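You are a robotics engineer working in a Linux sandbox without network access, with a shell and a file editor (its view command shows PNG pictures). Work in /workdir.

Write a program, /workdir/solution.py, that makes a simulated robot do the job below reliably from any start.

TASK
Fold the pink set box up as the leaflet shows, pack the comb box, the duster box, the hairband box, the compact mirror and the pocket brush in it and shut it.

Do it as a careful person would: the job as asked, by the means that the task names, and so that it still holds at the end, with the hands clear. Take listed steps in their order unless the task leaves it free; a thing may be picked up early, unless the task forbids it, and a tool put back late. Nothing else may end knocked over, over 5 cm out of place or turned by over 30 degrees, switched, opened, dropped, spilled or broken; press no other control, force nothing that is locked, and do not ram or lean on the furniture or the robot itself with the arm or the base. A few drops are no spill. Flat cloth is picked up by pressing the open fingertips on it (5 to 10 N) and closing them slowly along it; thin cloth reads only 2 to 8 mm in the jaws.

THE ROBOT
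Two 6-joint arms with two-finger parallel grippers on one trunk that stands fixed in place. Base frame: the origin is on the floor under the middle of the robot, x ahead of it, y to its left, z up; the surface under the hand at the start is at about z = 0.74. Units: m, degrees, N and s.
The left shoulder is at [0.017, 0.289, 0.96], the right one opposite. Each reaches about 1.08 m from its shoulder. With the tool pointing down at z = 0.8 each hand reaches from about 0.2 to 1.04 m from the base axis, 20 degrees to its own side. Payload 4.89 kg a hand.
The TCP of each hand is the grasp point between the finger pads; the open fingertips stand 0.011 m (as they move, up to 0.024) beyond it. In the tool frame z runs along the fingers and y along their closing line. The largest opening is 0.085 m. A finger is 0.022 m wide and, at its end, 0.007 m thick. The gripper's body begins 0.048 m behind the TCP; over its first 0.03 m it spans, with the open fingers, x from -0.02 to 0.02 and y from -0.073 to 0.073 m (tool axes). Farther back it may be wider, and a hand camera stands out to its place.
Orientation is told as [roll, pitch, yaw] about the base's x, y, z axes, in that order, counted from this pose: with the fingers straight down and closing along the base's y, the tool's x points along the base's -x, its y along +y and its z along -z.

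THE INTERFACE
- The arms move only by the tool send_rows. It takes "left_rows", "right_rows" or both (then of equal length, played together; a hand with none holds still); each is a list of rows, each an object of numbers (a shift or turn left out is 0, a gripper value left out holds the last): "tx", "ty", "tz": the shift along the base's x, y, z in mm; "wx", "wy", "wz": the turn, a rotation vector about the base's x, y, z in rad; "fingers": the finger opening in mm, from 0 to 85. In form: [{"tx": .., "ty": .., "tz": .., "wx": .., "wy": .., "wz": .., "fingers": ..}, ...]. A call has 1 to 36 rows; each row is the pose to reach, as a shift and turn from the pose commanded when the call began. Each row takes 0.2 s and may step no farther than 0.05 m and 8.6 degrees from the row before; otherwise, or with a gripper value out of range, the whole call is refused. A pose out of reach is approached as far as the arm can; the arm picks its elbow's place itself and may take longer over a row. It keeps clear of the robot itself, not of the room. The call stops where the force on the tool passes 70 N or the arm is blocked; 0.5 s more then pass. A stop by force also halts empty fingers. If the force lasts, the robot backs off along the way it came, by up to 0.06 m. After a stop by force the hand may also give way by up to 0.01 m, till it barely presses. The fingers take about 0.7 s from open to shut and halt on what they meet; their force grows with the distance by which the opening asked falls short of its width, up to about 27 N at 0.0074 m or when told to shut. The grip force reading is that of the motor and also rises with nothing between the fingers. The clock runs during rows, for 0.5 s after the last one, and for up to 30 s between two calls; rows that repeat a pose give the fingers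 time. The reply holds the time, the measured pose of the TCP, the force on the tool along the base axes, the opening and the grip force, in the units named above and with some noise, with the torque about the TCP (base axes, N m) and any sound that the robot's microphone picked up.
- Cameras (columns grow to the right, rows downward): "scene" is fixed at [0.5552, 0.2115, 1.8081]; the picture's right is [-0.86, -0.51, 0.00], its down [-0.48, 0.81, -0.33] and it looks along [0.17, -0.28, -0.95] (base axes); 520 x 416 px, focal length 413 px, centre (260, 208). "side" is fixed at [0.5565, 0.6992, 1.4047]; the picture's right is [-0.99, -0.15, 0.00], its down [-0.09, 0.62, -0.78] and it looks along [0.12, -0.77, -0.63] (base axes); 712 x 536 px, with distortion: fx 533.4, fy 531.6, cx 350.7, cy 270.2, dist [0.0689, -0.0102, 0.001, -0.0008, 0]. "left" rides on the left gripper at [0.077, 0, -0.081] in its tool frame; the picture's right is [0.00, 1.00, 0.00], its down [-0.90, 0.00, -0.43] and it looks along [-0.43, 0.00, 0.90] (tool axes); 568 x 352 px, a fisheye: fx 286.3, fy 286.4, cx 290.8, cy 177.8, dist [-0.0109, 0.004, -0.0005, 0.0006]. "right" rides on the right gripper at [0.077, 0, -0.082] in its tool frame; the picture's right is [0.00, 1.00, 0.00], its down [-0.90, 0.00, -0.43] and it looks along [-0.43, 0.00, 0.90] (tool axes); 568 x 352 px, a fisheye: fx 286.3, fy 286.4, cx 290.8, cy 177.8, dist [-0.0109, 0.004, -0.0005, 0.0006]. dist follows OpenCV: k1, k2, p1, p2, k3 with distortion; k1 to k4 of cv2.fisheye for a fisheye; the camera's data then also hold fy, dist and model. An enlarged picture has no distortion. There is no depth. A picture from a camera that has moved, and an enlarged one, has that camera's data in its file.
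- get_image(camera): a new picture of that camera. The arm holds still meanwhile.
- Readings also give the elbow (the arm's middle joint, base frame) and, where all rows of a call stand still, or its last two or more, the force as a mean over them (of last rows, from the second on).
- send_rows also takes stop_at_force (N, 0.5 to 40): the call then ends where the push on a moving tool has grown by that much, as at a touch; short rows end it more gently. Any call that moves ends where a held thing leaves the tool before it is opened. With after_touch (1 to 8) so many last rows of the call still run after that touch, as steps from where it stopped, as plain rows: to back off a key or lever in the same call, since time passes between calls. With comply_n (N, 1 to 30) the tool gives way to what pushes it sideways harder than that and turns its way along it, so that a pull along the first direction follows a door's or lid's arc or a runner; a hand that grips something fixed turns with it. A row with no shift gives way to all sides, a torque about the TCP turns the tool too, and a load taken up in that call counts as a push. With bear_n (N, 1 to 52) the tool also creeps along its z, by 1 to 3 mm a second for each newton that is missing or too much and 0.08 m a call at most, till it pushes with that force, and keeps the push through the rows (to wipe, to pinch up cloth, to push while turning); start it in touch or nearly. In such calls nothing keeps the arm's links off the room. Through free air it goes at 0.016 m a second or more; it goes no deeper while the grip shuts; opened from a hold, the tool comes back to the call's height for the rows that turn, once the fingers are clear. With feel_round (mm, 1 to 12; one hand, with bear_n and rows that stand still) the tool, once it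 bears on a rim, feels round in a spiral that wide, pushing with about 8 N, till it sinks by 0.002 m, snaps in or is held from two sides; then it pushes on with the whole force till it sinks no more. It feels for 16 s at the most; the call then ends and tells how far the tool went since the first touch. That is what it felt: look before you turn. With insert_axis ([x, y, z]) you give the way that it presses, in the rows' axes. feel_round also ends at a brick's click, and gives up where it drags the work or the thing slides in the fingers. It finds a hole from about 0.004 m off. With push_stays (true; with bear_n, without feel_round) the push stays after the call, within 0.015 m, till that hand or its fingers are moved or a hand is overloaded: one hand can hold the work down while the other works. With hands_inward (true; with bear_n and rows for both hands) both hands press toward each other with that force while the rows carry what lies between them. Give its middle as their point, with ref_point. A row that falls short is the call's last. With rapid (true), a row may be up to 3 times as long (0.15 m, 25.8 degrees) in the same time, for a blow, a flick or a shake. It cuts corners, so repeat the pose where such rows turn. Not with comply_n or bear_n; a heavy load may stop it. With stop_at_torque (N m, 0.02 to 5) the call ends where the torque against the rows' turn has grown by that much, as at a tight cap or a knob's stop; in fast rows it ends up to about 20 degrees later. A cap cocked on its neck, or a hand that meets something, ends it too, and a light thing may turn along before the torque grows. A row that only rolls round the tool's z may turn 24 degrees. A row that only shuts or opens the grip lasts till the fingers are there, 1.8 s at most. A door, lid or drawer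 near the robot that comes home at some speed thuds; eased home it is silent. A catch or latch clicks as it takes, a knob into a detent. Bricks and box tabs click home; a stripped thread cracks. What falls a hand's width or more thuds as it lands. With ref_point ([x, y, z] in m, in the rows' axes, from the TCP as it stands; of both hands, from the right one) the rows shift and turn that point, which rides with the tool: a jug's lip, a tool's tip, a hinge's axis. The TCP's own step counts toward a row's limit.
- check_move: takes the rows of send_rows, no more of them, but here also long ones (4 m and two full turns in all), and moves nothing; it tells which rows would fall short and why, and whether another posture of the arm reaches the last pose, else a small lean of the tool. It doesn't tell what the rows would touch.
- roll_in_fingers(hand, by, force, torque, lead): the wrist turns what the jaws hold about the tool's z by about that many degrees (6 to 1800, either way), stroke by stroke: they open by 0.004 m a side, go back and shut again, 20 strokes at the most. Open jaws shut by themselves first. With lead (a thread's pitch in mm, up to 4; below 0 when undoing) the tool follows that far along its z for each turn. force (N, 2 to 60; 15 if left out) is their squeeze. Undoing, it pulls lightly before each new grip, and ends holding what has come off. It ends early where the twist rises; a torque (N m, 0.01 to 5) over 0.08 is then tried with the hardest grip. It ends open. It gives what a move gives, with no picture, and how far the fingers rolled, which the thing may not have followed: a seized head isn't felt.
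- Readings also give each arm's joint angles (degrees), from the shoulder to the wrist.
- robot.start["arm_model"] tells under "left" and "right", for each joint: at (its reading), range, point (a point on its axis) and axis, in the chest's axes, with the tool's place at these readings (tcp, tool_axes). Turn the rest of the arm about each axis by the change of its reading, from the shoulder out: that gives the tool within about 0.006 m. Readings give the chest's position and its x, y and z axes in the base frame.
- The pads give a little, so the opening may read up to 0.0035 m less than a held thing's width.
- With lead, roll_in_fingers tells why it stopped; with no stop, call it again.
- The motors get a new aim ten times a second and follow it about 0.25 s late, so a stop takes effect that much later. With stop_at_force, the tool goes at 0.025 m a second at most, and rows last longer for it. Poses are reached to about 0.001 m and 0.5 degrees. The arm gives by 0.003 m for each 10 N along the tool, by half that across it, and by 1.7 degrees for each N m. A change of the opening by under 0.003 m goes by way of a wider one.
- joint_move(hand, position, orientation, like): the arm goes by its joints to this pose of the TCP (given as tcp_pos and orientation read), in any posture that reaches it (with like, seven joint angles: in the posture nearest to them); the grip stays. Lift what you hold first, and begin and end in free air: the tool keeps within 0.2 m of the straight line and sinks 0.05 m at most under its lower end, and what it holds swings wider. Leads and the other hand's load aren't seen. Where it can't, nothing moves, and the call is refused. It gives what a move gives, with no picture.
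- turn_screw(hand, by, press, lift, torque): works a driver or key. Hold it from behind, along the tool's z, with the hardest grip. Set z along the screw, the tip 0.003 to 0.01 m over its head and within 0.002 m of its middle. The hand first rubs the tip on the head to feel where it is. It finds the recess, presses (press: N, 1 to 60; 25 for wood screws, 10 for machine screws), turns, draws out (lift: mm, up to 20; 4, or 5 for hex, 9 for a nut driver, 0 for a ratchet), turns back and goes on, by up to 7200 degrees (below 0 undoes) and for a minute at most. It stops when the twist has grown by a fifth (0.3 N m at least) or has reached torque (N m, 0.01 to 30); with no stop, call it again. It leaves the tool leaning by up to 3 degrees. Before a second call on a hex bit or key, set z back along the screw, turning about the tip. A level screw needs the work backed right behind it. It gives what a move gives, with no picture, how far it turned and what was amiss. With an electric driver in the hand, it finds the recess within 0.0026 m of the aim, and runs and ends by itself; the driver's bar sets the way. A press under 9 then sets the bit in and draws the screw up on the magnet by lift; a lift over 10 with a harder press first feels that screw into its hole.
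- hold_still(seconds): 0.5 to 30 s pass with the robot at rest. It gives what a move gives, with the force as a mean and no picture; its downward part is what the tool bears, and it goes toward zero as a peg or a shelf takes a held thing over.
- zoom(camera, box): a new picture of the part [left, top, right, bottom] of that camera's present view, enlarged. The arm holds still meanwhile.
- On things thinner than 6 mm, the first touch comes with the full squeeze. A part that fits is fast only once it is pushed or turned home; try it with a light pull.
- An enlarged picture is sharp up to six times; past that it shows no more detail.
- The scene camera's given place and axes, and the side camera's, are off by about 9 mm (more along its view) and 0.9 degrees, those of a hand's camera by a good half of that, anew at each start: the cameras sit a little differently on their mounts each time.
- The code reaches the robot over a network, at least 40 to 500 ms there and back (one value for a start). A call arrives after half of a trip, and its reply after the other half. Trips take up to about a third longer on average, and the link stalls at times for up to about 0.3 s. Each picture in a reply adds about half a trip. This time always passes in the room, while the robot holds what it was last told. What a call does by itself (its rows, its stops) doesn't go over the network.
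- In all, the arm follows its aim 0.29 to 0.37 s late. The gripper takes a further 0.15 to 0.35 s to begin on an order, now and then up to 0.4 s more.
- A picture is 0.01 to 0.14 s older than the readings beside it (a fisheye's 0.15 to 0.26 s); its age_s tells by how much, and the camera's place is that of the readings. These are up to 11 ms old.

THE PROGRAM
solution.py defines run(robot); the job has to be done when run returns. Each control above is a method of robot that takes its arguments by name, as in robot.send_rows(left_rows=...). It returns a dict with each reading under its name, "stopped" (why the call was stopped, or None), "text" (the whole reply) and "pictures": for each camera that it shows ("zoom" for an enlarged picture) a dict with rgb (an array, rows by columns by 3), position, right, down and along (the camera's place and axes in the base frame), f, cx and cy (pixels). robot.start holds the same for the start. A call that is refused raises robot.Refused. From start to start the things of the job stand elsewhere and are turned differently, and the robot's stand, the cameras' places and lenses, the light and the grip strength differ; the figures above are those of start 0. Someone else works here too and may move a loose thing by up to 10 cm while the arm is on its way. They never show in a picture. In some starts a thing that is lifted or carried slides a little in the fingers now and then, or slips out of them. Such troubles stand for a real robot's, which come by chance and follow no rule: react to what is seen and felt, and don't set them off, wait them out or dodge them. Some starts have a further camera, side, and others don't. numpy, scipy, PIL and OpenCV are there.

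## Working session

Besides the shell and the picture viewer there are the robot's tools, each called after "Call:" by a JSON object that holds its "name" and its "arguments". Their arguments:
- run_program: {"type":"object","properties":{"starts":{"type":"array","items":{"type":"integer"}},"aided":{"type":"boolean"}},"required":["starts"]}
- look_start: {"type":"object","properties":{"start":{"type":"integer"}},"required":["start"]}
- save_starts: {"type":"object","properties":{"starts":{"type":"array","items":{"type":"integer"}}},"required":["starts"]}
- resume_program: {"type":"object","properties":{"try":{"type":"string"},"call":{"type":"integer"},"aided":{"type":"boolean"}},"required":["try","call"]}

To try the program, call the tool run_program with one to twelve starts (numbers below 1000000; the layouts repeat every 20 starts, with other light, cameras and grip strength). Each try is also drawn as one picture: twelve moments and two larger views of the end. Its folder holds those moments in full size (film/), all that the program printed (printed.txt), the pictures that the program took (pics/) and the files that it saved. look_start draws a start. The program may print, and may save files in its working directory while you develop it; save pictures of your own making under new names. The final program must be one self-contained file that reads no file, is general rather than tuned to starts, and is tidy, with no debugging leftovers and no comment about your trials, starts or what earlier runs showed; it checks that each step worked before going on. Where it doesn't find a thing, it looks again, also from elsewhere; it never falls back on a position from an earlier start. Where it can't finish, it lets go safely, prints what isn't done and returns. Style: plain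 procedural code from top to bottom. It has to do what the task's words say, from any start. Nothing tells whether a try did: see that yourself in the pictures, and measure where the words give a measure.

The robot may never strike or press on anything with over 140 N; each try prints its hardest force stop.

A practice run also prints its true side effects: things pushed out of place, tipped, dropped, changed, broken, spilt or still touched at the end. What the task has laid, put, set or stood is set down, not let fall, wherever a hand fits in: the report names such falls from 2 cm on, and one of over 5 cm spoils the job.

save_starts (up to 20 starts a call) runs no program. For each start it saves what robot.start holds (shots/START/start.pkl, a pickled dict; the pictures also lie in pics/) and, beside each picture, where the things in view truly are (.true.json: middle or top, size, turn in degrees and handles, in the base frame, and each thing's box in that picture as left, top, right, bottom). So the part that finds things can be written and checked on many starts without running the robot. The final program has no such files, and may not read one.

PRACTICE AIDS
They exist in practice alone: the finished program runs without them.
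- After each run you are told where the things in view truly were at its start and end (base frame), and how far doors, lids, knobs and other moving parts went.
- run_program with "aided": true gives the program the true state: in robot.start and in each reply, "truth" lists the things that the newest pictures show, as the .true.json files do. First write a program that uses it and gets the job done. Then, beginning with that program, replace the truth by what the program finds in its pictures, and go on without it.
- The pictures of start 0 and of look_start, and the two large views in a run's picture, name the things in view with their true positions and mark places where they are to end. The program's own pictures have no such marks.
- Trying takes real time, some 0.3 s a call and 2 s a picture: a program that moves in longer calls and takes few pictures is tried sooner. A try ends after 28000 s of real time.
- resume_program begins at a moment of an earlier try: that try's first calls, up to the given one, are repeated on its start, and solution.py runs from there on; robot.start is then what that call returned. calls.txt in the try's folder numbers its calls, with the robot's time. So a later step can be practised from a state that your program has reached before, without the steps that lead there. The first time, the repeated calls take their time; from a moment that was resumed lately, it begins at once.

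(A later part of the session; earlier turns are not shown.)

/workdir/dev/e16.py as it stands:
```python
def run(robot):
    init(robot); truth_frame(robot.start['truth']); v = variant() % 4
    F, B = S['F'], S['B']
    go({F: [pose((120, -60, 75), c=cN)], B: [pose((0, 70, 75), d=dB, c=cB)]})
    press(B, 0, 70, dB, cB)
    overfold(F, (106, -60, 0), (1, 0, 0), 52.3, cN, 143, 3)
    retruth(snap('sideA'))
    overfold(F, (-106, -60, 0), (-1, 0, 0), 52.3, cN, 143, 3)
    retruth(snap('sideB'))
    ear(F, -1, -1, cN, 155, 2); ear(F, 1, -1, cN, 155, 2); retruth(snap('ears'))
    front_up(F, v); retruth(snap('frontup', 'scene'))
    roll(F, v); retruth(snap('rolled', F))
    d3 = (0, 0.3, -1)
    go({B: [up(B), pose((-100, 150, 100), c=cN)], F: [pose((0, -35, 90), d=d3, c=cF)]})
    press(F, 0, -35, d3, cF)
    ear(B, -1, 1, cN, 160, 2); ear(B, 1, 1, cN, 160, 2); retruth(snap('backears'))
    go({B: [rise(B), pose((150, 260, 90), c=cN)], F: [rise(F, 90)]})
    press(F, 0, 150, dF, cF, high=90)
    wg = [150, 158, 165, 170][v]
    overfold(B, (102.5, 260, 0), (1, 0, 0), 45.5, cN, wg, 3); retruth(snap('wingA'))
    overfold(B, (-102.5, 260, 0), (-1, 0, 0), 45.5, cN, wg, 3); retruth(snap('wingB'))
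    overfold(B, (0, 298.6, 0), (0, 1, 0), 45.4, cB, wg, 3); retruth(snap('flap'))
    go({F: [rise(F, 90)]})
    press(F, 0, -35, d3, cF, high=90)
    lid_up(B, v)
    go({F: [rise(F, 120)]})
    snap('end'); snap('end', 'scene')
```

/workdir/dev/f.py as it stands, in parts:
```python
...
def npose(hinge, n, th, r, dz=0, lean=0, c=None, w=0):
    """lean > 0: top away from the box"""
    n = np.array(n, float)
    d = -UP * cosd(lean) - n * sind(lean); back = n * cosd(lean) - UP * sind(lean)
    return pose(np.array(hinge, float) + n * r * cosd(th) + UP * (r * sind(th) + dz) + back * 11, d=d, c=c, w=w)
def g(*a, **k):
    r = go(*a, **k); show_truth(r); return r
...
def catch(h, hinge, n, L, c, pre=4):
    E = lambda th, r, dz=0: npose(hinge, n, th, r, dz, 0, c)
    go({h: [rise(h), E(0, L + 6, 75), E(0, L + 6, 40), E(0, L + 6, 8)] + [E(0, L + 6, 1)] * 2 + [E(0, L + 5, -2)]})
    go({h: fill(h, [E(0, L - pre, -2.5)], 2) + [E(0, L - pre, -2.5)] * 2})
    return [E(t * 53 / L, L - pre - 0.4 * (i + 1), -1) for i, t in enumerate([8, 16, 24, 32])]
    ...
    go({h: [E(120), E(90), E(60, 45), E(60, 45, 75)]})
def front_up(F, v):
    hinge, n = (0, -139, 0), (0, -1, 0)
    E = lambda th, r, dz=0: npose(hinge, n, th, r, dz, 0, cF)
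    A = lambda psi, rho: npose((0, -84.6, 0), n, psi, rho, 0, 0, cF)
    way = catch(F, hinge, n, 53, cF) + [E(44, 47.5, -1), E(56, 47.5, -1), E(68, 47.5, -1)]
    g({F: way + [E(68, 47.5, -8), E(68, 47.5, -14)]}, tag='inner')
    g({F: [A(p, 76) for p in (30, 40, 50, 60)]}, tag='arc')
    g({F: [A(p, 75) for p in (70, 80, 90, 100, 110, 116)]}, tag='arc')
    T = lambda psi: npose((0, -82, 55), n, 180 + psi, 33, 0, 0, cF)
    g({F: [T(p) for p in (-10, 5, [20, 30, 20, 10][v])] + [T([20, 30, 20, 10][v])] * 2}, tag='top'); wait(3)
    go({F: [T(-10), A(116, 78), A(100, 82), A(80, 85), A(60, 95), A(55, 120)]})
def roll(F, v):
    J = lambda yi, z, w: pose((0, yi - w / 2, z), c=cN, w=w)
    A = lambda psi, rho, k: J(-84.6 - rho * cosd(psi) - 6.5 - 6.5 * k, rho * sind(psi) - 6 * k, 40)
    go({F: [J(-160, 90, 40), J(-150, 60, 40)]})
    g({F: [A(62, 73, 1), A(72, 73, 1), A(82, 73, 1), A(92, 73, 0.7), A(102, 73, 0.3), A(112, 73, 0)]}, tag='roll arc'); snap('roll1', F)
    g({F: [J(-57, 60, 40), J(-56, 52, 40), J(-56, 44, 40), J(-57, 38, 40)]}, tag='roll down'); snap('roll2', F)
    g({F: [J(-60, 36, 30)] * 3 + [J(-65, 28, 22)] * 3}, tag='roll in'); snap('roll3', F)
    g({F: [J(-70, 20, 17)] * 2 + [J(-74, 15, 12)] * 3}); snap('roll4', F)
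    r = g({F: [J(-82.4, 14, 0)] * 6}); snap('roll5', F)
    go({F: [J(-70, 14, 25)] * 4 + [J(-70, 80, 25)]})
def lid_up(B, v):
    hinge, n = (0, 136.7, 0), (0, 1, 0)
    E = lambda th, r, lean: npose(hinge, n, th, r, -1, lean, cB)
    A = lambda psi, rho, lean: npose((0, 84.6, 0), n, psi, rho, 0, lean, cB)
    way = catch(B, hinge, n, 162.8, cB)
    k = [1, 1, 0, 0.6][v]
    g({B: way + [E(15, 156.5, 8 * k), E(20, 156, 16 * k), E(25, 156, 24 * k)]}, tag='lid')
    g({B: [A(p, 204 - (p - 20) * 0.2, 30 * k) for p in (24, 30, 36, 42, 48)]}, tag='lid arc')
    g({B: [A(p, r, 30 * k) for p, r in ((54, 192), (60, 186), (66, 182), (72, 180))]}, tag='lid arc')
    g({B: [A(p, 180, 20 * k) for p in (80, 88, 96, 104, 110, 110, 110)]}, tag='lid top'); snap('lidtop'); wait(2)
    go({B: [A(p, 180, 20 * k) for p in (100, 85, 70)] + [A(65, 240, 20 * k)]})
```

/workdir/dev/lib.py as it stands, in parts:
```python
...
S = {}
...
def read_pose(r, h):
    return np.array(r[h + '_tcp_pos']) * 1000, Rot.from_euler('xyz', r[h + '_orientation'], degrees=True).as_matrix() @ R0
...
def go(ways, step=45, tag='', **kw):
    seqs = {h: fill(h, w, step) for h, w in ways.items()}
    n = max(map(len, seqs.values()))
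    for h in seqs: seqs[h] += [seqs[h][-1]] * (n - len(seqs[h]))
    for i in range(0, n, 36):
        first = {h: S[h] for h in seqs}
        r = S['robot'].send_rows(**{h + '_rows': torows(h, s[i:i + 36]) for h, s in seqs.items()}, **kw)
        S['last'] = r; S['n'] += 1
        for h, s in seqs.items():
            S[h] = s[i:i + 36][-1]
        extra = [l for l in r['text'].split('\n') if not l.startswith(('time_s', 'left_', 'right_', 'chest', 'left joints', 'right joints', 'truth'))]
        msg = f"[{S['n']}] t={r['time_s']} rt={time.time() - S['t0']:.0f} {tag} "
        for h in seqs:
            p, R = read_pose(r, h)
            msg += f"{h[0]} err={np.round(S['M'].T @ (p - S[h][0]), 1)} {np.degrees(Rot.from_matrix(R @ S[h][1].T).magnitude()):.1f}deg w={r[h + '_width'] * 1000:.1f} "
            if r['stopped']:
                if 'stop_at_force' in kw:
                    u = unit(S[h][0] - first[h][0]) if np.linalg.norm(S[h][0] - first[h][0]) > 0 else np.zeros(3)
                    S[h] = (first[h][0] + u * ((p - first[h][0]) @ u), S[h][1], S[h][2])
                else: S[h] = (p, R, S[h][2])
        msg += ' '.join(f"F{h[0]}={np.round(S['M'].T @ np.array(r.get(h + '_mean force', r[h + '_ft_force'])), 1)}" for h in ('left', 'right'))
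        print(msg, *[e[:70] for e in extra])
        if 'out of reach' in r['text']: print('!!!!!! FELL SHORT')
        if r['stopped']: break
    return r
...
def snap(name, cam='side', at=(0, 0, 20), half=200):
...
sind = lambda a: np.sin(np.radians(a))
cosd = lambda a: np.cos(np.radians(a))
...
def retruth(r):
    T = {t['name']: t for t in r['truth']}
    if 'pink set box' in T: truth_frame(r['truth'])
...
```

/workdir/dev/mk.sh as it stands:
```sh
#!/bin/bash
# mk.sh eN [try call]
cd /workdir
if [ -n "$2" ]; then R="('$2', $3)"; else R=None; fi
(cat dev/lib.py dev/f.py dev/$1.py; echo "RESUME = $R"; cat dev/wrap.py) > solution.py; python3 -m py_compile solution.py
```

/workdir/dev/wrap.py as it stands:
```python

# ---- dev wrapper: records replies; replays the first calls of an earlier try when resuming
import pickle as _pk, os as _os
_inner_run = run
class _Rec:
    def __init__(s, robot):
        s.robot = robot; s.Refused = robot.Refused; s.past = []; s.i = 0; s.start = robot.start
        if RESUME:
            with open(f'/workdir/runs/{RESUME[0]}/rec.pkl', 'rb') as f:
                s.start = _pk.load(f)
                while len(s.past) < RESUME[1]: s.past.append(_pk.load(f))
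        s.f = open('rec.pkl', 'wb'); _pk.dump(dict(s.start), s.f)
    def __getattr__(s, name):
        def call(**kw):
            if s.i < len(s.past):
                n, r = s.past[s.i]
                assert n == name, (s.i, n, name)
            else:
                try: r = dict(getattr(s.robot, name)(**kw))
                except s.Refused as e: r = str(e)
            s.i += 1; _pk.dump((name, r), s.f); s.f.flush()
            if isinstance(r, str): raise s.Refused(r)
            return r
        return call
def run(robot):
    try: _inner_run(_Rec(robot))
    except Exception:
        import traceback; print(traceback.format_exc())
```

View /workdir/dev/a.png

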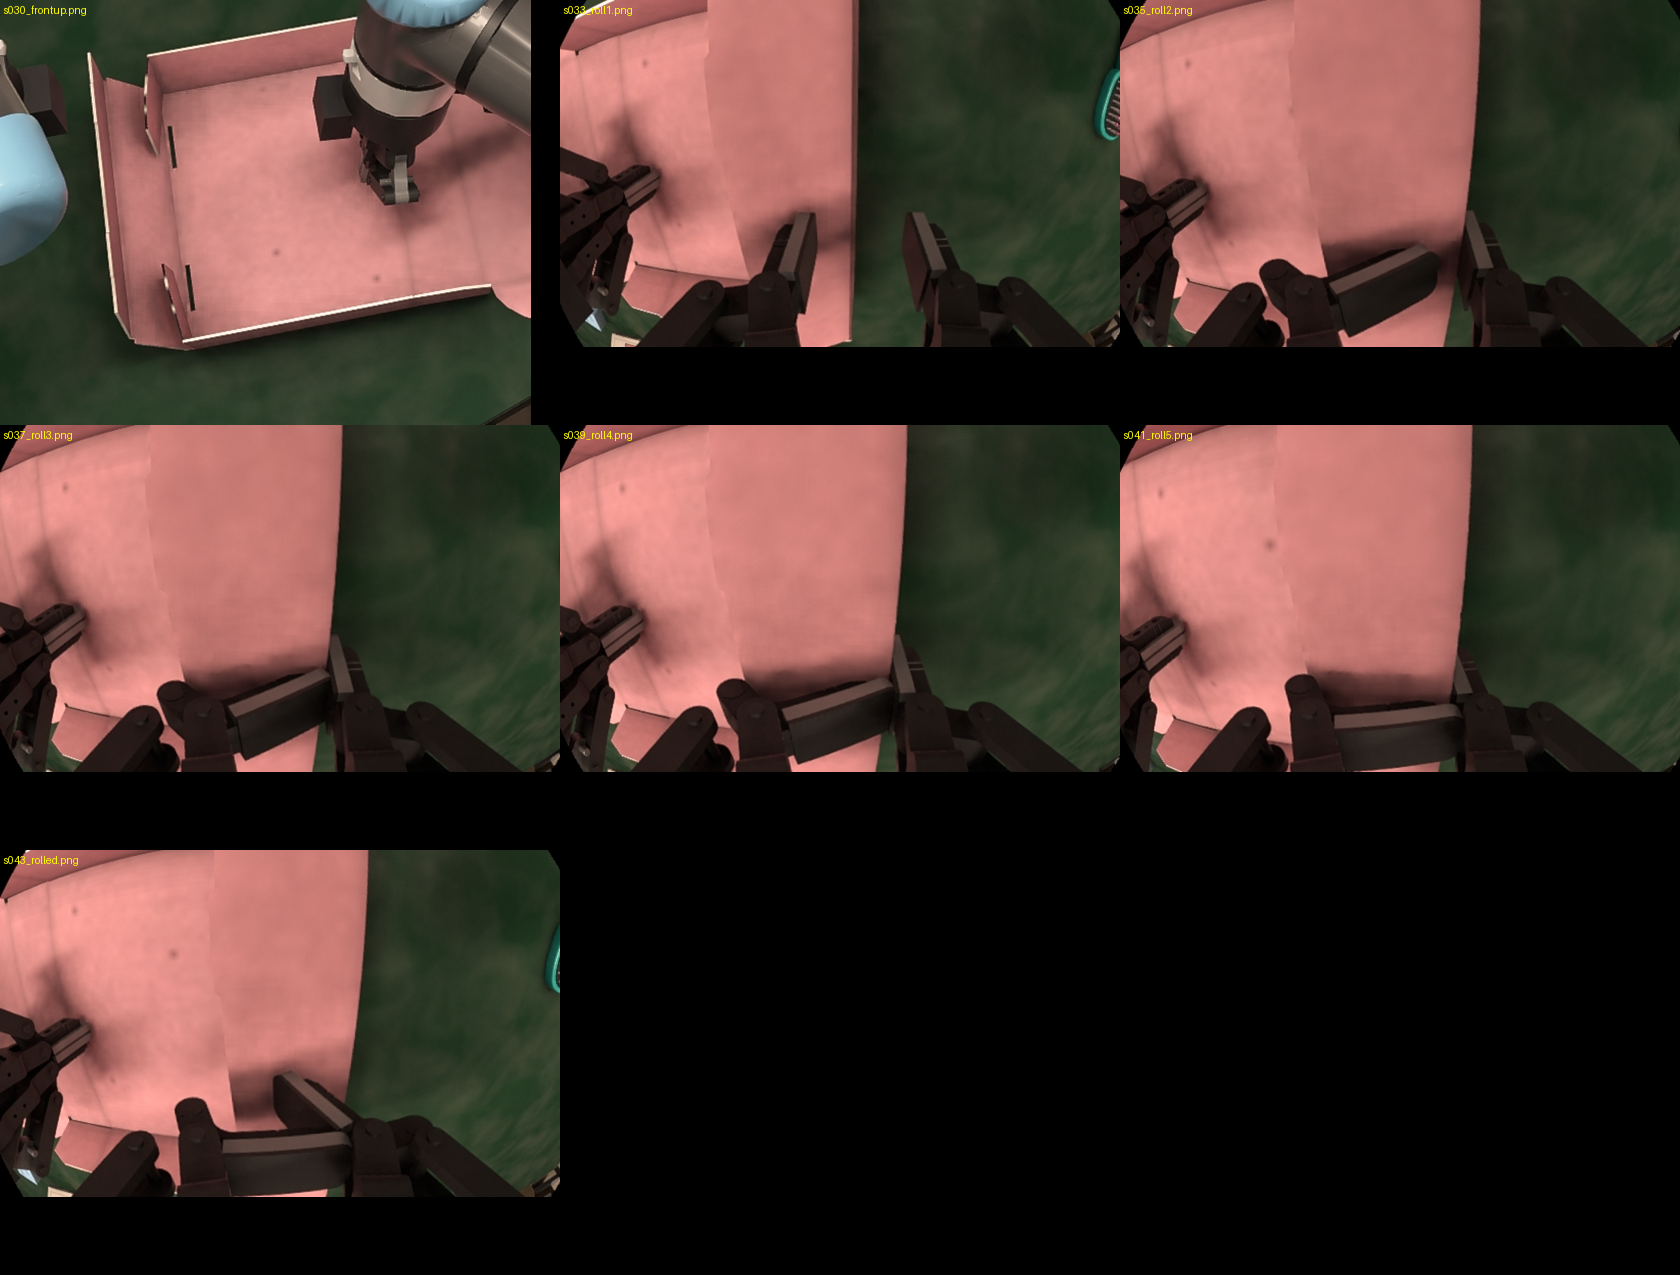

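```bash
cd /workdir; python3 - <<'EOF'
s=open('dev/lib.py').read()
s=s.replace("        msg += ' '.join(f\"F{h[0]}","        if r['stopped'] and 'stop_at_force' not in kw:\n            for h in ('left', 'right'): S[h] = read_pose(r, h) + (S[h][2],)\n        msg += ' '.join(f\"F{h[0]}")
s=s.replace("e[:70]","e[:150]")
open('dev/lib.py','w').write(s)
s=open('dev/f.py').read()
a=s.index('def front_up'); b=s.index('def lid_up')
s=s[:a]+'''def front_up(F, v):
    hinge, n = (0, -139, 0), (0, -1, 0)
    E = lambda th, r, dz=0: npose(hinge, n, th, r, dz, 0, cF)
    A = lambda psi, rho: npose((0, -84.6, 0), n, psi, rho, 0, 0, cF)
    al = [80, 72, 84, 80][v]; rho = [83, 83, 83, 79][v]
    way = catch(F, hinge, n, 53, cF) + [E(44, 47.5, -1), E(56, 47.5, -1), E(68, 47.5, -1), E(68, 47.5, -1 - (88 - rho))]
    g({F: way + [A(p, rho) for p in np.linspace(35, al + 27, 8)]}, tag='arc')
    H = (0, -84.6 - 56.7 * cosd(al), 56.7 * sind(al)); e = rho - 41
    T = lambda t: npose(H, n, t, e, 0, 0, cF)
    g({F: [T(t) for t in (155, 168, 178)]}, tag='top')
    Q = lambda y, z, lean=0: npose((0, y, z), (0, 1, 0), 0, 0, 0, lean, cF)
    g({F: [Q(-73, 50), Q(-70, 43)]}, tag='down'); snap('down', 'scene', (0, -60, 30), 150)
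    g({F: [Q(-67, 35), Q(-67, 27, 3)]}, tag='down')
    g({F: [Q(-71, 22, 6), Q(-75, 20, 10)]}, tag='down')
    for y in (-78, -80, -82):
        r = g({F: [Q(y, 20, 10)] * 2}, tag='push')
    snap('pushed', 'scene', (0, -60, 30), 150)
    g({F: [Q(-70, 20, 10), Q(-40, 25, 5), Q(-40, 80, 0)]}, tag='off')
'''+s[b:]
open('dev/f.py','w').write(s)
s=open('dev/e16.py').read()
s=s.replace("    roll(F, v); retruth(snap('rolled', F))\n","")
open('dev/e16.py','w').write(s)
EOF
dev/mk.sh e16
```

```text
(no output)
```

Call:
{"name": "run_program", "arguments": {"starts": [11,31,51,71], "aided": true}}

```text
start 11: the program ran to its end; ended at 180 s after 78 calls; force stops 3, the hardest at 71 N; side effects: none; picture: runs/020_start11/film.png
truly, at the start (base frame, m): pink set box middle [0.679, 0.159, 0.741], turned 162.0 degrees; comb box middle [0.719, -0.364, 0.748], turned 169.0 degrees; pink set box inside top [0.679, 0.158, 0.742], turned 162.0 degrees; duster box middle [0.506, -0.296, 0.753], turned 103.0 degrees; hairband box middle [0.805, -0.23, 0.751], turned -42.0 degrees; compact mirror middle [0.568, 0.443, 0.748], turned 58.0 degrees; pocket brush middle [0.7, 0.472, 0.752], turned -32.0 degrees; pink set box inner wall middle [0.732, 0.318, 0.741], turned to -0.0 degrees (shut 90.0, open 0.0); pink set box wall top middle [0.723, 0.291, 0.741], turned to -0.0 degrees (shut 90.0, open 0.0); pink set box right front ear middle [0.59, 0.307, 0.741], turned to -0.0 degrees (shut 90.0, open 0.0); pink set box lid flap middle [0.578, -0.145, 0.741], turned to 0.0 degrees (shut 90.0, open 0.0); pink set box front wall middle [0.714, 0.264, 0.741], turned to -0.0 degrees (shut 90.0, open 0.0); pink set box lid middle [0.61, -0.047,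 0.741], turned to 0.0 degrees (shut 90.0, open 0.0); pink set box right lid wing middle [0.492, -0.012, 0.741], turned to 0.0 degrees (shut 90.0, open 0.0); pink set box left front ear middle [0.84, 0.223, 0.741], turned to -0.0 degrees (shut 90.0, open 0.0); pink set box left lid wing middle [0.726, -0.09, 0.741], turned to 0.0 degrees (shut 90.0, open 0.0)
truly, at the end (base frame, m): pink set box middle [0.686, 0.167, 0.741], turned 162.0 degrees; comb box middle [0.719, -0.364, 0.748], turned 169.0 degrees; pink set box inside top [0.685, 0.166, 0.742], turned 162.0 degrees; duster box middle [0.506, -0.296, 0.753], turned 103.0 degrees; hairband box middle [0.805, -0.23, 0.751], turned -42.0 degrees; compact mirror middle [0.568, 0.443, 0.748], turned 58.0 degrees; pocket brush middle [0.7, 0.472, 0.752], turned -32.0 degrees; pink set box inner wall middle [0.72, 0.27, 0.805], turned to 67.3 degrees (shut 90.0, open 0.0); pink set box wall top middle [0.724, 0.282, 0.781], turned to 7.7 degrees (shut 90.0, open 0.0); pink set box front wall middle [0.718, 0.264, 0.76], turned to 47.1 degrees (shut 90.0, open 0.0); pink set box right front ear middle [0.632, 0.275, 0.773], turned to 82.6 degrees (shut 90.0, open 0.0); pink set box left front ear middle [0.793, 0.222, 0.773], turned to 82.2 degrees (shut 90.0, open 0.0); pink set box right side middle [0.579, 0.202, 0.766], turned to 74.7 degrees (shut 90.0, open 0.0); pink set box left side middle [0.793, 0.132, 0.766], turned to 75.1 degrees (shut 90.0, open 0.0); pink set box right back ear middle [0.578, 0.114, 0.773], turned to 85.4 degrees (shut 90.0, open 0.0); pink set box left back ear middle [0.741, 0.06, 0.773], turned to 86.2 degrees (shut 90.0, open 0.0)
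truly, parts that move: pink set box inner wall turns from 90 (shut) to 0 (open) degrees: -0 at the start, -0 to 120.7 on the way, 67.3 at the end; pink set box wall top turns from 90 (shut) to 0 (open) degrees: -0 at the start, -0 to 15.8 on the way, 7.7 at the end; pink set box right front ear turns from 90 (shut) to 0 (open) degrees: -0 at the start, -2.1 to 147 on the way, 82.6 at the end; pink set box lid flap turns from 90 (shut) to 0 (open) degrees: 0 at the start, 0 to 153.5 on the way, 88.4 at the end; pink set box front wall turns from 90 (shut) to 0 (open) degrees: -0 at the start, -0 to 91.6 on the way, 47.1 at the end; pink set box lid turns from 90 (shut) to 0 (open) degrees: 0 at the start, -0.3 to 6.2 on the way, 6.2 at the end; pink set box right lid wing turns from 90 (shut) to 0 (open) degrees: 0 at the start, 0 to 150.1 on the way, 86.4 at the end; pink set box left front ear turns from 90 (shut) to 0 (open) degrees: -0 at the start, -5.9 to 146.2 on the way, 82.2 at the end

start 31: the program ran to its end; ended at 182 s after 78 calls; force stops 2, the hardest at 77 N; side effects: none; picture: runs/020_start31/film.png
truly, at the start (base frame, m): pink set box middle [0.679, 0.159, 0.741], turned 162.0 degrees; comb box middle [0.719, -0.364, 0.748], turned 169.0 degrees; pink set box inside top [0.679, 0.158, 0.742], turned 162.0 degrees; duster box middle [0.506, -0.296, 0.753], turned 103.0 degrees; hairband box middle [0.805, -0.23, 0.751], turned -42.0 degrees; compact mirror middle [0.568, 0.443, 0.748], turned 58.0 degrees; pocket brush middle [0.7, 0.472, 0.752], turned -32.0 degrees; pink set box lid flap middle [0.578, -0.145, 0.741], turned to 0.0 degrees (shut 90.0, open 0.0); pink set box inner wall middle [0.732, 0.318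, 0.741], turned to -0.0 degrees (shut 90.0, open 0.0); pink set box left lid wing middle [0.726, -0.09, 0.741], turned to 0.0 degrees (shut 90.0, open 0.0); pink set box wall top middle [0.723, 0.291, 0.741], turned to -0.0 degrees (shut 90.0, open 0.0); pink set box lid middle [0.61, -0.047, 0.741], turned to 0.0 degrees (shut 90.0, open 0.0); pink set box front wall middle [0.714, 0.264, 0.741], turned to -0.0 degrees (shut 90.0, open 0.0); pink set box right front ear middle [0.59, 0.307, 0.741], turned to -0.0 degrees (shut 90.0, open 0.0); pink set box right side middle [0.554, 0.201, 0.741], turned to 0.0 degrees (shut 90.0, open 0.0); pink set box right lid wing middle [0.492, -0.012, 0.741], turned to 0.0 degrees (shut 90.0, open 0.0)
truly, at the end (base frame, m): pink set box middle [0.689, 0.177, 0.741], turned 162.0 degrees; comb box middle [0.719, -0.364, 0.748], turned 169.0 degrees; pink set box inside top [0.689, 0.176, 0.742], turned 162.0 degrees; duster box middle [0.506, -0.296, 0.753], turned 103.0 degrees; hairband box middle [0.805, -0.23, 0.751], turned -42.0 degrees; compact mirror middle [0.568, 0.443, 0.748], turned 58.0 degrees; pocket brush middle [0.7, 0.472, 0.752], turned -32.0 degrees; pink set box inner wall middle [0.721, 0.276, 0.803], turned to 73.6 degrees (shut 90.0, open 0.0); pink set box wall top middle [0.726, 0.292, 0.782], turned to 11.7 degrees (shut 90.0, open 0.0); pink set box front wall middle [0.72, 0.274, 0.761], turned to 48.6 degrees (shut 90.0, open 0.0); pink set box right front ear middle [0.635, 0.286, 0.773], turned to 80.5 degrees (shut 90.0, open 0.0); pink set box lid flap middle [0.609, -0.076, 0.839], turned to 94.2 degrees (shut 90.0, open 0.0); pink set box left front ear middle [0.796, 0.234, 0.773],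 turned to 81.9 degrees (shut 90.0, open 0.0); pink set box right side middle [0.582, 0.211, 0.766], turned to 75.4 degrees (shut 90.0, open 0.0); pink set box left side middle [0.796, 0.143, 0.766], turned to 75.5 degrees (shut 90.0, open 0.0); pink set box right back ear middle [0.582, 0.123, 0.773], turned to 85.6 degrees (shut 90.0, open 0.0)
truly, parts that move: pink set box lid flap turns from 90 (shut) to 0 (open) degrees: 0 at the start, 0 to 160.6 on the way, 94.2 at the end; pink set box inner wall turns from 90 (shut) to 0 (open) degrees: -0 at the start, -0 to 134.9 on the way, 73.6 at the end; pink set box left lid wing turns from 90 (shut) to 0 (open) degrees: 0 at the start, 0 to 161.5 on the way, 93.2 at the end; pink set box wall top turns from 90 (shut) to 0 (open) degrees: -0 at the start, -0 to 24 on the way, 11.7 at the end; pink set box lid turns from 90 (shut) to 0 (open) degrees: 0 at the start, -0.3 to 80.1 on the way, 80.1 at the end; pink set box front wall turns from 90 (shut) to 0 (open) degrees: -0 at the start, -0 to 91.8 on the way, 48.6 at the end; pink set box right front ear turns from 90 (shut) to 0 (open) degrees: -0 at the start, -6.5 to 143.3 on the way, 80.5 at the end; pink set box right side turns from 90 (shut) to 0 (open) degrees: 0 at the start, 0 to 140.9 on the way, 75.4 at the end

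start 51: the program ran to its end; ended at 175 s after 78 calls; force stops 2, the hardest at 84 N; side effects: none; picture: runs/020_start51/film.png
truly, at the start (base frame, m): pink set box middle [0.679, 0.159, 0.741], turned 162.0 degrees; comb box middle [0.719, -0.364, 0.748], turned 169.0 degrees; pink set box inside top [0.679, 0.158, 0.742], turned 162.0 degrees; duster box middle [0.506, -0.296, 0.753], turned 103.0 degrees; hairband box middle [0.805, -0.23, 0.751], turned -42.0 degrees; compact mirror middle [0.568, 0.443, 0.748], turned 58.0 degrees; pocket brush middle [0.7, 0.472, 0.752], turned -32.0 degrees; pink set box right front ear middle [0.59, 0.307, 0.741], turned to -0.0 degrees (shut 90.0, open 0.0); pink set box inner wall middle [0.732, 0.318, 0.741], turned to -0.0 degrees (shut 90.0, open 0.0); pink set box wall top middle [0.723, 0.291, 0.741], turned to -0.0 degrees (shut 90.0, open 0.0); pink set box front wall middle [0.714, 0.264, 0.741], turned to -0.0 degrees (shut 90.0, open 0.0); pink set box lid flap middle [0.578, -0.145, 0.741], turned to 0.0 degrees (shut 90.0, open 0.0); pink set box right side middle [0.554, 0.201, 0.741], turned to 0.0 degrees (shut 90.0, open 0.0); pink set box left lid wing middle [0.726, -0.09, 0.741], turned to 0.0 degrees (shut 90.0, open 0.0); pink set box lid middle [0.61, -0.047, 0.741], turned to 0.0 degrees (shut 90.0, open 0.0); pink set box left front ear middle [0.84, 0.223, 0.741], turned to -0.0 degrees (shut 90.0, open 0.0)
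truly, at the end (base frame, m): pink set box middle [0.687, 0.172, 0.741], turned 162.0 degrees; comb box middle [0.719, -0.364, 0.748], turned 169.0 degrees; pink set box inside top [0.687, 0.171, 0.742], turned 162.0 degrees; duster box middle [0.506, -0.296, 0.753], turned 103.0 degrees; hairband box middle [0.805, -0.23, 0.751], turned -42.0 degrees; compact mirror middle [0.568, 0.443, 0.748], turned 58.0 degrees; pocket brush middle [0.7, 0.472, 0.752], turned -32.0 degrees; pink set box inner wall middle [0.718, 0.267, 0.803], turned to 72.8 degrees (shut 90.0, open 0.0); pink set box wall top middle [0.724, 0.285, 0.783], turned to 15.1 degrees (shut 90.0, open 0.0); pink set box front wall middle [0.719, 0.268, 0.761], turned to 50.6 degrees (shut 90.0, open 0.0); pink set box right front ear middle [0.634, 0.281, 0.773], turned to 81.7 degrees (shut 90.0, open 0.0); pink set box left front ear middle [0.794, 0.228, 0.773], turned to 81.6 degrees (shut 90.0, open 0.0); pink set box lid flap middle [0.603, -0.083, 0.833], turned to 97.7 degrees (shut 90.0, open 0.0); pink set box right side middle [0.58, 0.207, 0.766], turned to 75.2 degrees (shut 90.0, open 0.0); pink set box left side middle [0.794, 0.137, 0.766], turned to 75.2 degrees (shut 90.0, open 0.0); pink set box right back ear middle [0.579, 0.118, 0.773], turned to 84.5 degrees (shut 90.0, open 0.0)
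truly, parts that move: pink set box right front ear turns from 90 (shut) to 0 (open) degrees: -0 at the start, -8.1 to 145 on the way, 81.7 at the end; pink set box inner wall turns from 90 (shut) to 0 (open) degrees: -0 at the start, -0 to 131.9 on the way, 72.8 at the end; pink set box wall top turns from 90 (shut) to 0 (open) degrees: -0 at the start, -0 to 34.8 on the way, 15.1 at the end; pink set box front wall turns from 90 (shut) to 0 (open) degrees: -0 at the start, -0 to 92.3 on the way, 50.6 at the end; pink set box lid flap turns from 90 (shut) to 0 (open) degrees: 0 at the start, 0 to 168.4 on the way, 97.7 at the end; pink set box right side turns from 90 (shut) to 0 (open) degrees: 0 at the start, 0 to 141.7 on the way, 75.2 at the end; pink set box left lid wing turns from 90 (shut) to 0 (open) degrees: 0 at the start, 0 to 169.2 on the way, 97.8 at the end; pink set box lid turns from 90 (shut) to 0 (open) degrees: 0 at the start, -0.5 to 81.5 on the way, 81.5 at the end

start 71: the program ran to its end; ended at 181 s after 78 calls; force stops 2, the hardest at 78 N; side effects: none; picture: runs/020_start71/film.png
truly, at the start (base frame, m): pink set box middle [0.679, 0.159, 0.741], turned 162.0 degrees; comb box middle [0.719, -0.364, 0.748], turned 169.0 degrees; pink set box inside top [0.679, 0.158, 0.742], turned 162.0 degrees; duster box middle [0.506, -0.296, 0.753], turned 103.0 degrees; hairband box middle [0.805, -0.23, 0.751], turned -42.0 degrees; compact mirror middle [0.568, 0.443, 0.748], turned 58.0 degrees; pocket brush middle [0.7, 0.472, 0.752], turned -32.0 degrees; pink set box lid flap middle [0.578, -0.145, 0.741], turned to 0.0 degrees (shut 90.0, open 0.0); pink set box left lid wing middle [0.726, -0.09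, 0.741], turned to 0.0 degrees (shut 90.0, open 0.0); pink set box lid middle [0.61, -0.047, 0.741], turned to 0.0 degrees (shut 90.0, open 0.0); pink set box right front ear middle [0.59, 0.307, 0.741], turned to -0.0 degrees (shut 90.0, open 0.0); pink set box wall top middle [0.723, 0.291, 0.741], turned to -0.0 degrees (shut 90.0, open 0.0); pink set box inner wall middle [0.732, 0.318, 0.741], turned to -0.0 degrees (shut 90.0, open 0.0); pink set box front wall middle [0.714, 0.264, 0.741], turned to -0.0 degrees (shut 90.0, open 0.0); pink set box right side middle [0.554, 0.201, 0.741], turned to 0.0 degrees (shut 90.0, open 0.0); pink set box left back ear middle [0.769, 0.013, 0.741], turned to 0.0 degrees (shut 90.0, open 0.0)
truly, at the end (base frame, m): pink set box middle [0.691, 0.18, 0.741], turned 162.0 degrees; comb box middle [0.719, -0.364, 0.748], turned 169.0 degrees; pink set box inside top [0.691, 0.179, 0.742], turned 162.0 degrees; duster box middle [0.506, -0.296, 0.753], turned 103.0 degrees; hairband box middle [0.805, -0.23, 0.751], turned -42.0 degrees; compact mirror middle [0.568, 0.443, 0.748], turned 58.0 degrees; pocket brush middle [0.7, 0.472, 0.752], turned -32.0 degrees; pink set box inner wall middle [0.723, 0.279, 0.804], turned to 65.2 degrees (shut 90.0, open 0.0); pink set box wall top middle [0.728, 0.294, 0.783], turned to 16.8 degrees (shut 90.0, open 0.0); pink set box front wall middle [0.723, 0.277, 0.761], turned to 49.1 degrees (shut 90.0, open 0.0); pink set box right front ear middle [0.638, 0.288, 0.773], turned to 81.9 degrees (shut 90.0, open 0.0); pink set box left front ear middle [0.798, 0.236, 0.773], turned to 81.4 degrees (shut 90.0, open 0.0); pink set box lid flap middle [0.61, -0.072, 0.836], turned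 to 100.4 degrees (shut 90.0, open 0.0); pink set box right side middle [0.584, 0.215, 0.766], turned to 75.4 degrees (shut 90.0, open 0.0); pink set box left side middle [0.798, 0.145, 0.766], turned to 75.5 degrees (shut 90.0, open 0.0); pink set box right back ear middle [0.584, 0.127, 0.773], turned to 86.4 degrees (shut 90.0, open 0.0)
truly, parts that move: pink set box lid flap turns from 90 (shut) to 0 (open) degrees: 0 at the start, -0.1 to 172 on the way, 100.4 at the end; pink set box left lid wing turns from 90 (shut) to 0 (open) degrees: 0 at the start, 0 to 172 on the way, 99.9 at the end; pink set box lid turns from 90 (shut) to 0 (open) degrees: 0 at the start, -0.8 to 82 on the way, 82 at the end; pink set box right front ear turns from 90 (shut) to 0 (open) degrees: -0 at the start, -6.1 to 145 on the way, 81.9 at the end; pink set box wall top turns from 90 (shut) to 0 (open) degrees: -0 at the start, -0 to 37.7 on the way, 16.8 at the end; pink set box inner wall turns from 90 (shut) to 0 (open) degrees: -0 at the start, -0 to 118.2 on the way, 65.2 at the end; pink set box front wall turns from 90 (shut) to 0 (open) degrees: -0 at the start, -0 to 91.9 on the way, 49.1 at the end; pink set box right side turns from 90 (shut) to 0 (open) degrees: 0 at the start, 0 to 140.6 on the way, 75.4 at the end
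```

```bash
cd /workdir; python3 dev/lg.py 020_start11 020_start31 020_start51 020_start71 | awk '/=====/{p=0;print} /snap ears/{p=1} p'
```

```text
===== 020_start11
[21] snap ears | lfear=83
[24] t=65.4 arc w=0.3 Fl=[1. 0.4 0.6] Fr=[-1. 1.9 17.4] | iwall=55 wtop=10 fwall=80 lfear=87 rfear=86
[25] t=66.8 top w=0.3 Fl=[-2. 4.5 14.6] Fr=[ 0.5 0.7 19.1] | iwall=70 fwall=88 lfear=99 rfear=101
[26] t=68.1 down w=0.3 Fl=[-5.2 4.5 28.4] Fr=[ 1. 0.4 16.1] | iwall=82 wtop=14 fwall=90 lfear=102 rfear=107 lside=83
[27] snap down | 
[28] t=69.8 down w=0.3 Fl=[-11.9 1.9 56.3] Fr=[ 2.2 -0.7 14.7] | wtop=16 lfear=104 rfear=109
[29] t=71.0 down w=0.3 Fl=[-4.7 4.1 8.5] Fr=[-3.4 4. 8. ]  stopped in row 2 (left hand): the force on the tool passed its limit at 71 N (the readings are from after the s | iwall=98 wtop=11 fwall=81 lfear=88 rfear=88 lside=86
[30] t=72.2 push w=0.3 Fl=[-3.8 1.7 5.6] Fr=[-1.2 1.2 4.5]  stopped in row 2 (left hand): the force on the tool passed its limit at 70 N (the readings are from after the  | iwall=111 lside=90
[31] t=73.4 push w=0.3 Fl=[-6.6 29.3 54.4] Fr=[ 0.8 -0.8 2.9]  | box=(1,-0,161.0,t1) iwall=116 wtop=8 fwall=83
[32] t=74.7 push w=0.3 Fl=[-6.5 33. 53.4] Fr=[ 0.1 -1.9 5.3]  | box=(0,-1,161.0,t1) iwall=120
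[33] snap pushed | box=(0,-1,161.0,t1) fwall=85
[34] t=76.8 off w=0.3 Fl=[0.2 0. 0.2] Fr=[ 0.4 -0.4 3.2]  | box=(0,-4,161.0,t0) iwall=68 fwall=49 lfear=83 rfear=83 lside=81
[35] snap frontup | box=(0,-4,161.0,t0)
[38] t=88.2 ear w=0.0 Fl=[-5.2 3.5 31.3] Fr=[0.3 0.5 0.1]  | rbear=149
[41] t=98.1 ear w=0.0 Fl=[-4.9 3.4 31.2] Fr=[ 0.4 0.3 -0. ]  | lbear=153 lside=75
[44] snap backears | lbear=86
[49] t=116.6 over w=0.0 Fl=[-6.9 -1. 22.4] Fr=[1.1 1.3 1.6]  | llwing=154 rbear=86
[52] snap wingA | llwing=89
[55] t=132.0 over w=0.0 Fl=[-1. 0.1 20.9] Fr=[-1.5 0.5 1.4]  | box=(0,1,162.0,t0) rlwing=150
[58] snap wingB | rlwing=86
[61] t=148.3 over w=0.0 Fl=[-0.9 -1.8 20.9] Fr=[-0.8 0.3 1.6]  | lflap=154
[64] snap flap | lflap=88
[69] t=165.3 lid w=0.0 Fl=[-0.9 -0.9 1.1] Fr=[-0. 0.3 0.3]  stopped in row 7 (left hand): the force on the tool passed its limit at 70 N (the readings are from after the  | box=(1,-5,162.0,t0) lflap=90 lid=6
[70] t=168.4 lid arc w=0.0 Fl=[-1.5 -0. 2.9] Fr=[0.4 0.5 0.2]  | box=(1,-5,162.0,t0) lflap=88
[71] t=170.1 lid arc w=0.0 Fl=[-0.4 1. 4.5] Fr=[ 0.3 -0.3 -0.2]  | box=(1,-5,162.0,t0)
[72] t=172.5 lid top w=0.0 Fl=[-0.3 0.8 3.7] Fr=[ 0. -0.4 0. ]  | box=(1,-5,162.0,t0)
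[73] snap lidtop | box=(1,-5,162.0,t0)
[77] snap end | box=(1,-5,162.0,t0)
[78] snap end | box=(1,-5,162.0,t0)

===== 020_start31
[21] snap ears | lfear=82
[24] t=65.6 arc w=0.0 Fl=[-1.2 -0.3 1. ] Fr=[ 1. 1.9 15.6] | iwall=52 wtop=11 fwall=74 rfear=85 lfear=85
[25] t=67.1 top w=0.0 Fl=[-2.7 4.9 20.3] Fr=[ 1. 1. 15.4] | iwall=76 fwall=80 lfear=94 rfear=94
[26] t=68.4 down w=0.0 Fl=[-5.5 4.8 27.3] Fr=[ 1. 0.5 15.2] | iwall=83 fwall=91 lfear=112 rfear=110 rside=84
[27] snap down | 
[28] t=70.3 down w=0.0 Fl=[-14.8 5.2 56.8] Fr=[ 3.2 -1. 13.1] | wtop=15 lfear=114 rfear=113 rside=86
[29] t=71.5 down w=0.0 Fl=[-3.4 -0.5 7.5] Fr=[-1.9 0.5 6.2]  stopped in row 2 (left hand): the force on the tool passed its limit at 77 N (the readings are from after the | iwall=87 wtop=13 lfear=111 rfear=108 lside=87
[30] t=72.6 push w=0.0 Fl=[-2. 1.9 4.8] Fr=[-1.9 1.2 4.4]  stopped in row 2 (left hand): the force on the tool passed its limit at 70 N (the readings are from after the s | iwall=111 wtop=10 fwall=84 lfear=89 rfear=89 lside=88
[31] t=73.9 push w=0.0 Fl=[-2.8 25.8 49.1] Fr=[ 0.6 -0.8 3.7]  | iwall=126 wtop=6 fwall=86 lside=90
[32] t=75.2 push w=0.0 Fl=[0. 1.6 0.3] Fr=[-1.5 0.1 3.1]  | box=(-1,-16,162.0,t0) iwall=135 wtop=24 fwall=90
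[33] snap pushed | box=(-1,-16,162.0,t0)
[34] t=77.3 off w=0.0 Fl=[-0.6 0.5 -1. ] Fr=[-0.2 -0.3 3.1]  | box=(-1,-16,162.0,t0) iwall=74 fwall=50 wtop=12 lfear=82 rfear=81
[35] snap frontup | box=(-1,-16,162.0,t0)
[38] t=88.8 ear w=0.2 Fl=[-3.1 1.2 20.1] Fr=[0. 0.1 0.2]  | rbear=150 rside=75 lside=81
[41] t=98.8 ear w=0.2 Fl=[-2.6 1.1 20. ] Fr=[ 0.3 0.2 -0. ]  | lbear=151 lside=76
[44] snap backears | lbear=86
[49] t=118.4 over w=0.2 Fl=[-6.1 0.7 19.6] Fr=[1. 0.3 1.5]  | box=(2,0,161.0,t0) llwing=162 rbear=86
[52] snap wingA | box=(2,0,161.0,t0) llwing=93
[55] t=133.9 over w=0.2 Fl=[-0.1 0.5 18.1] Fr=[-0.9 -0.9 2.4]  | box=(0,0,162.0,t0) rlwing=160
[58] snap wingB | rlwing=92
[61] t=151.0 over w=0.2 Fl=[-0.1 -1.4 17.9] Fr=[-0.2 0.7 1. ]  | lflap=160
[64] snap flap | lflap=94
[69] t=168.2 lid w=0.2 Fl=[-4.4 -2.7 22.4] Fr=[-1.7 10.8 4.6]  | box=(1,-4,162.0,t0) lflap=98 lid=23
[70] t=170.1 lid arc w=0.2 Fl=[-2.5 -1.5 22.4] Fr=[-0.6 0.6 0.3]  | box=(1,-4,162.0,t0) lflap=94 lid=49
[71] t=171.8 lid arc w=0.2 Fl=[-3.6 -1.4 22.2] Fr=[-0.3 -0. 0.6]  | box=(1,-4,162.0,t0) lid=80
[72] t=174.4 lid top w=0.2 Fl=[-3.7 -1.2 22.3] Fr=[-0. -0.2 0.2]  | box=(1,-4,162.0,t0)
[73] snap lidtop | box=(1,-4,162.0,t0)
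[77] snap end | box=(1,-4,162.0,t0)
[78] snap end | box=(1,-4,162.0,t0)

===== 020_start51
[21] snap ears | lfear=82
[24] t=63.7 arc w=0.0 Fl=[-0.6 -1.2 1.2] Fr=[ 1.7 2.6 17.7] | iwall=48 wtop=9 fwall=90 rfear=95 lfear=95
[25] t=65.1 top w=0.0 Fl=[-4. -0.2 9.9] Fr=[ 2. 1.9 17.5] | iwall=68 wtop=12 fwall=92 lfear=102 rfear=102 lside=80
[26] t=66.3 down w=0.0 Fl=[-8.4 -1. 32.4] Fr=[ 2.5 0.8 15.2] | iwall=76 wtop=10
[27] snap down | 
[28] t=67.8 down w=0.0 Fl=[-17.7 -7.6 62.9] Fr=[ 3.9 -0.6 15.4] | iwall=78 wtop=13 lside=82
[29] t=68.8 down w=0.0 Fl=[-3. -1.9 6. ] Fr=[-1.6 -0.5 4.2]  stopped in row 2 (left hand): the force on the tool passed its limit at 79 N (the readings are from after the | iwall=83 wtop=10
[30] t=70.0 push w=0.0 Fl=[-3.9 2.2 6.6] Fr=[-2.2 0.7 6. ]  stopped in row 2 (left hand): the force on the tool passed its limit at 84 N (the readings are from after the  | iwall=88 wtop=9
[31] t=71.2 push w=0.0 Fl=[-0. 1.8 1.2] Fr=[-1.9 -0.1 2.5]  | box=(-1,-10,161.0,t0) iwall=132 wtop=33 fwall=90 lfear=90 rfear=90 lside=89
[32] t=72.3 push w=0.0 Fl=[ 0.2 4.5 -0.4] Fr=[-0.4 -1.6 3.7]  | box=(-1,-10,161.0,t0) wtop=35
[33] snap pushed | box=(0,-11,161.0,t0)
[34] t=74.3 off w=0.0 Fl=[ 0.3 0.4 -0.2] Fr=[ 0.2 -1.6 3.1]  | box=(0,-11,161.0,t0) iwall=73 fwall=51 wtop=15 lfear=82 rfear=82 lside=81
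[35] snap frontup | box=(0,-11,161.0,t0)
[38] t=85.4 ear w=0.0 Fl=[-7.7 2.8 31.2] Fr=[ 0.4 0.3 -0.1]  | rbear=148
[41] t=95.0 ear w=0.0 Fl=[-5.8 2.4 30.4] Fr=[ 0.1 0.2 -0.1]  | lbear=151 lside=76
[44] snap backears | lbear=85
[49] t=114.0 over w=0.0 Fl=[-6.2 2. 24.6] Fr=[ 1.2 -0.8 1.2]  | llwing=169 rbear=85
[52] snap wingA | llwing=98
[55] t=129.0 over w=0.0 Fl=[-2.3 1.4 23.6] Fr=[-0.9 0.3 1.4]  | box=(-0,-1,162.0,t0) rlwing=168
[58] snap wingB | rlwing=97
[61] t=145.7 over w=0.0 Fl=[-2.9 -1.9 24.2] Fr=[0.2 0.8 1.4]  | lflap=168
[64] snap flap | lflap=98
[69] t=162.4 lid w=0.0 Fl=[-5.1 -2.7 22.8] Fr=[-1.7 19.7 8.3]  | box=(1,-2,162.0,t0) lflap=108 lid=24
[70] t=164.2 lid arc w=0.0 Fl=[-5.4 -2.7 23.3] Fr=[0.9 1.6 0.8]  | box=(1,-2,162.0,t0) lflap=98 lid=53
[71] t=165.8 lid arc w=0.0 Fl=[-5.2 -1.4 23. ] Fr=[0.1 0.4 0.2]  | box=(1,-2,162.0,t0) lid=82
[72] t=168.0 lid top w=0.0 Fl=[-5.4 -2. 23.8] Fr=[-0.1 -0.6 0. ]  | box=(1,-2,162.0,t0)
[73] snap lidtop | box=(1,-2,162.0,t0)
[77] snap end | box=(1,-2,162.0,t0)
[78] snap end | box=(1,-2,162.0,t0)

===== 020_start71
[21] snap ears | lfear=82
[24] t=65.2 arc w=0.2 Fl=[-0.1 0. 1.3] Fr=[-0.4 3. 15.9] | iwall=60 wtop=11 fwall=78 rfear=86 lfear=86
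[25] t=66.6 top w=0.2 Fl=[-2.8 5.1 18. ] Fr=[ 0.5 2.5 15.1] | iwall=70 fwall=84 lfear=96 rfear=94
[26] t=67.8 down w=0.2 Fl=[-3.5 4.6 28.7] Fr=[ 2.1 2. 15. ] | iwall=81 wtop=14 fwall=90 lfear=108 rfear=106 rside=83
[27] snap down | 
[28] t=69.5 down w=0.2 Fl=[-13.5 3.5 57.9] Fr=[ 3.1 0.5 13.4] | lfear=111 rfear=108
[29] t=70.8 down w=0.2 Fl=[-1.2 -1.3 6.3] Fr=[-2. 1.4 5.5]  stopped in row 2 (left hand): the force on the tool passed its limit at 78 N (the readings are from after the  | iwall=85 lfear=92 rfear=95 lside=82
[30] t=72.1 push w=0.2 Fl=[-3.3 0.6 8.6] Fr=[-2.8 1.2 3.6]  stopped in row 2 (left hand): the force on the tool passed its limit at 72 N (the readings are from after the  | iwall=98 wtop=10 fwall=88 lfear=89 rfear=89
[31] t=73.4 push w=0.2 Fl=[-5.8 27.3 52.5] Fr=[ 0.1 -0. 4.2]  | box=(-0,0,161.0,t1) wtop=32 iwall=117 lside=86
[32] t=74.6 push w=0.2 Fl=[-0.7 1.4 1.6] Fr=[-0.2 -0. 3.3]  | box=(-1,-21,162.0,t0) wtop=38
[33] snap pushed | box=(-1,-21,162.0,t0)
[34] t=76.7 off w=0.2 Fl=[-0.6 0.1 0.2] Fr=[0.3 0.9 3.2]  | box=(-1,-21,162.0,t0) iwall=65 fwall=50 wtop=17 lside=81 lfear=82
[35] snap frontup | box=(-1,-21,162.0,t0)
[38] t=88.3 ear w=0.1 Fl=[-9.1 0.5 34.2] Fr=[0.1 0.5 0.1]  | rbear=151 rside=76 rfear=82
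[41] t=98.2 ear w=0.1 Fl=[-7.2 0.3 33.7] Fr=[ 0.1 0.3 -0.3]  | lbear=151 lside=76
[44] snap backears | lbear=85
[49] t=117.6 over w=0.1 Fl=[-6.2 0.2 32.3] Fr=[ 1.5 -0.4 3.2]  | llwing=172 rbear=86
[52] snap wingA | llwing=100
[55] t=133.1 over w=0.1 Fl=[-4.4 0.2 31.6] Fr=[-1.5 -1.1 4.6]  | rlwing=172
[58] snap wingB | rlwing=100
[61] t=150.2 over w=0.1 Fl=[-3.5 0.1 31.5] Fr=[-0.9 3.6 7. ]  | lflap=172
[64] snap flap | lflap=100
[69] t=167.3 lid w=0.1 Fl=[-8. -2.4 33. ] Fr=[-0.8 20.9 8.7]  | lflap=112 lid=24
[70] t=169.2 lid arc w=0.1 Fl=[-8.6 -2.3 32.9] Fr=[-0.2 0.4 0.8]  | lflap=101 lid=54
[71] t=170.8 lid arc w=0.1 Fl=[-8. -1.8 32.8] Fr=[0.9 0.5 0.6]  | lid=82
[72] t=173.1 lid top w=0.1 Fl=[-8.2 -1.9 32.9] Fr=[0.1 0. 0.2]  | 
[73] snap lidtop | 
[77] snap end | 
[78] snap end | 
```

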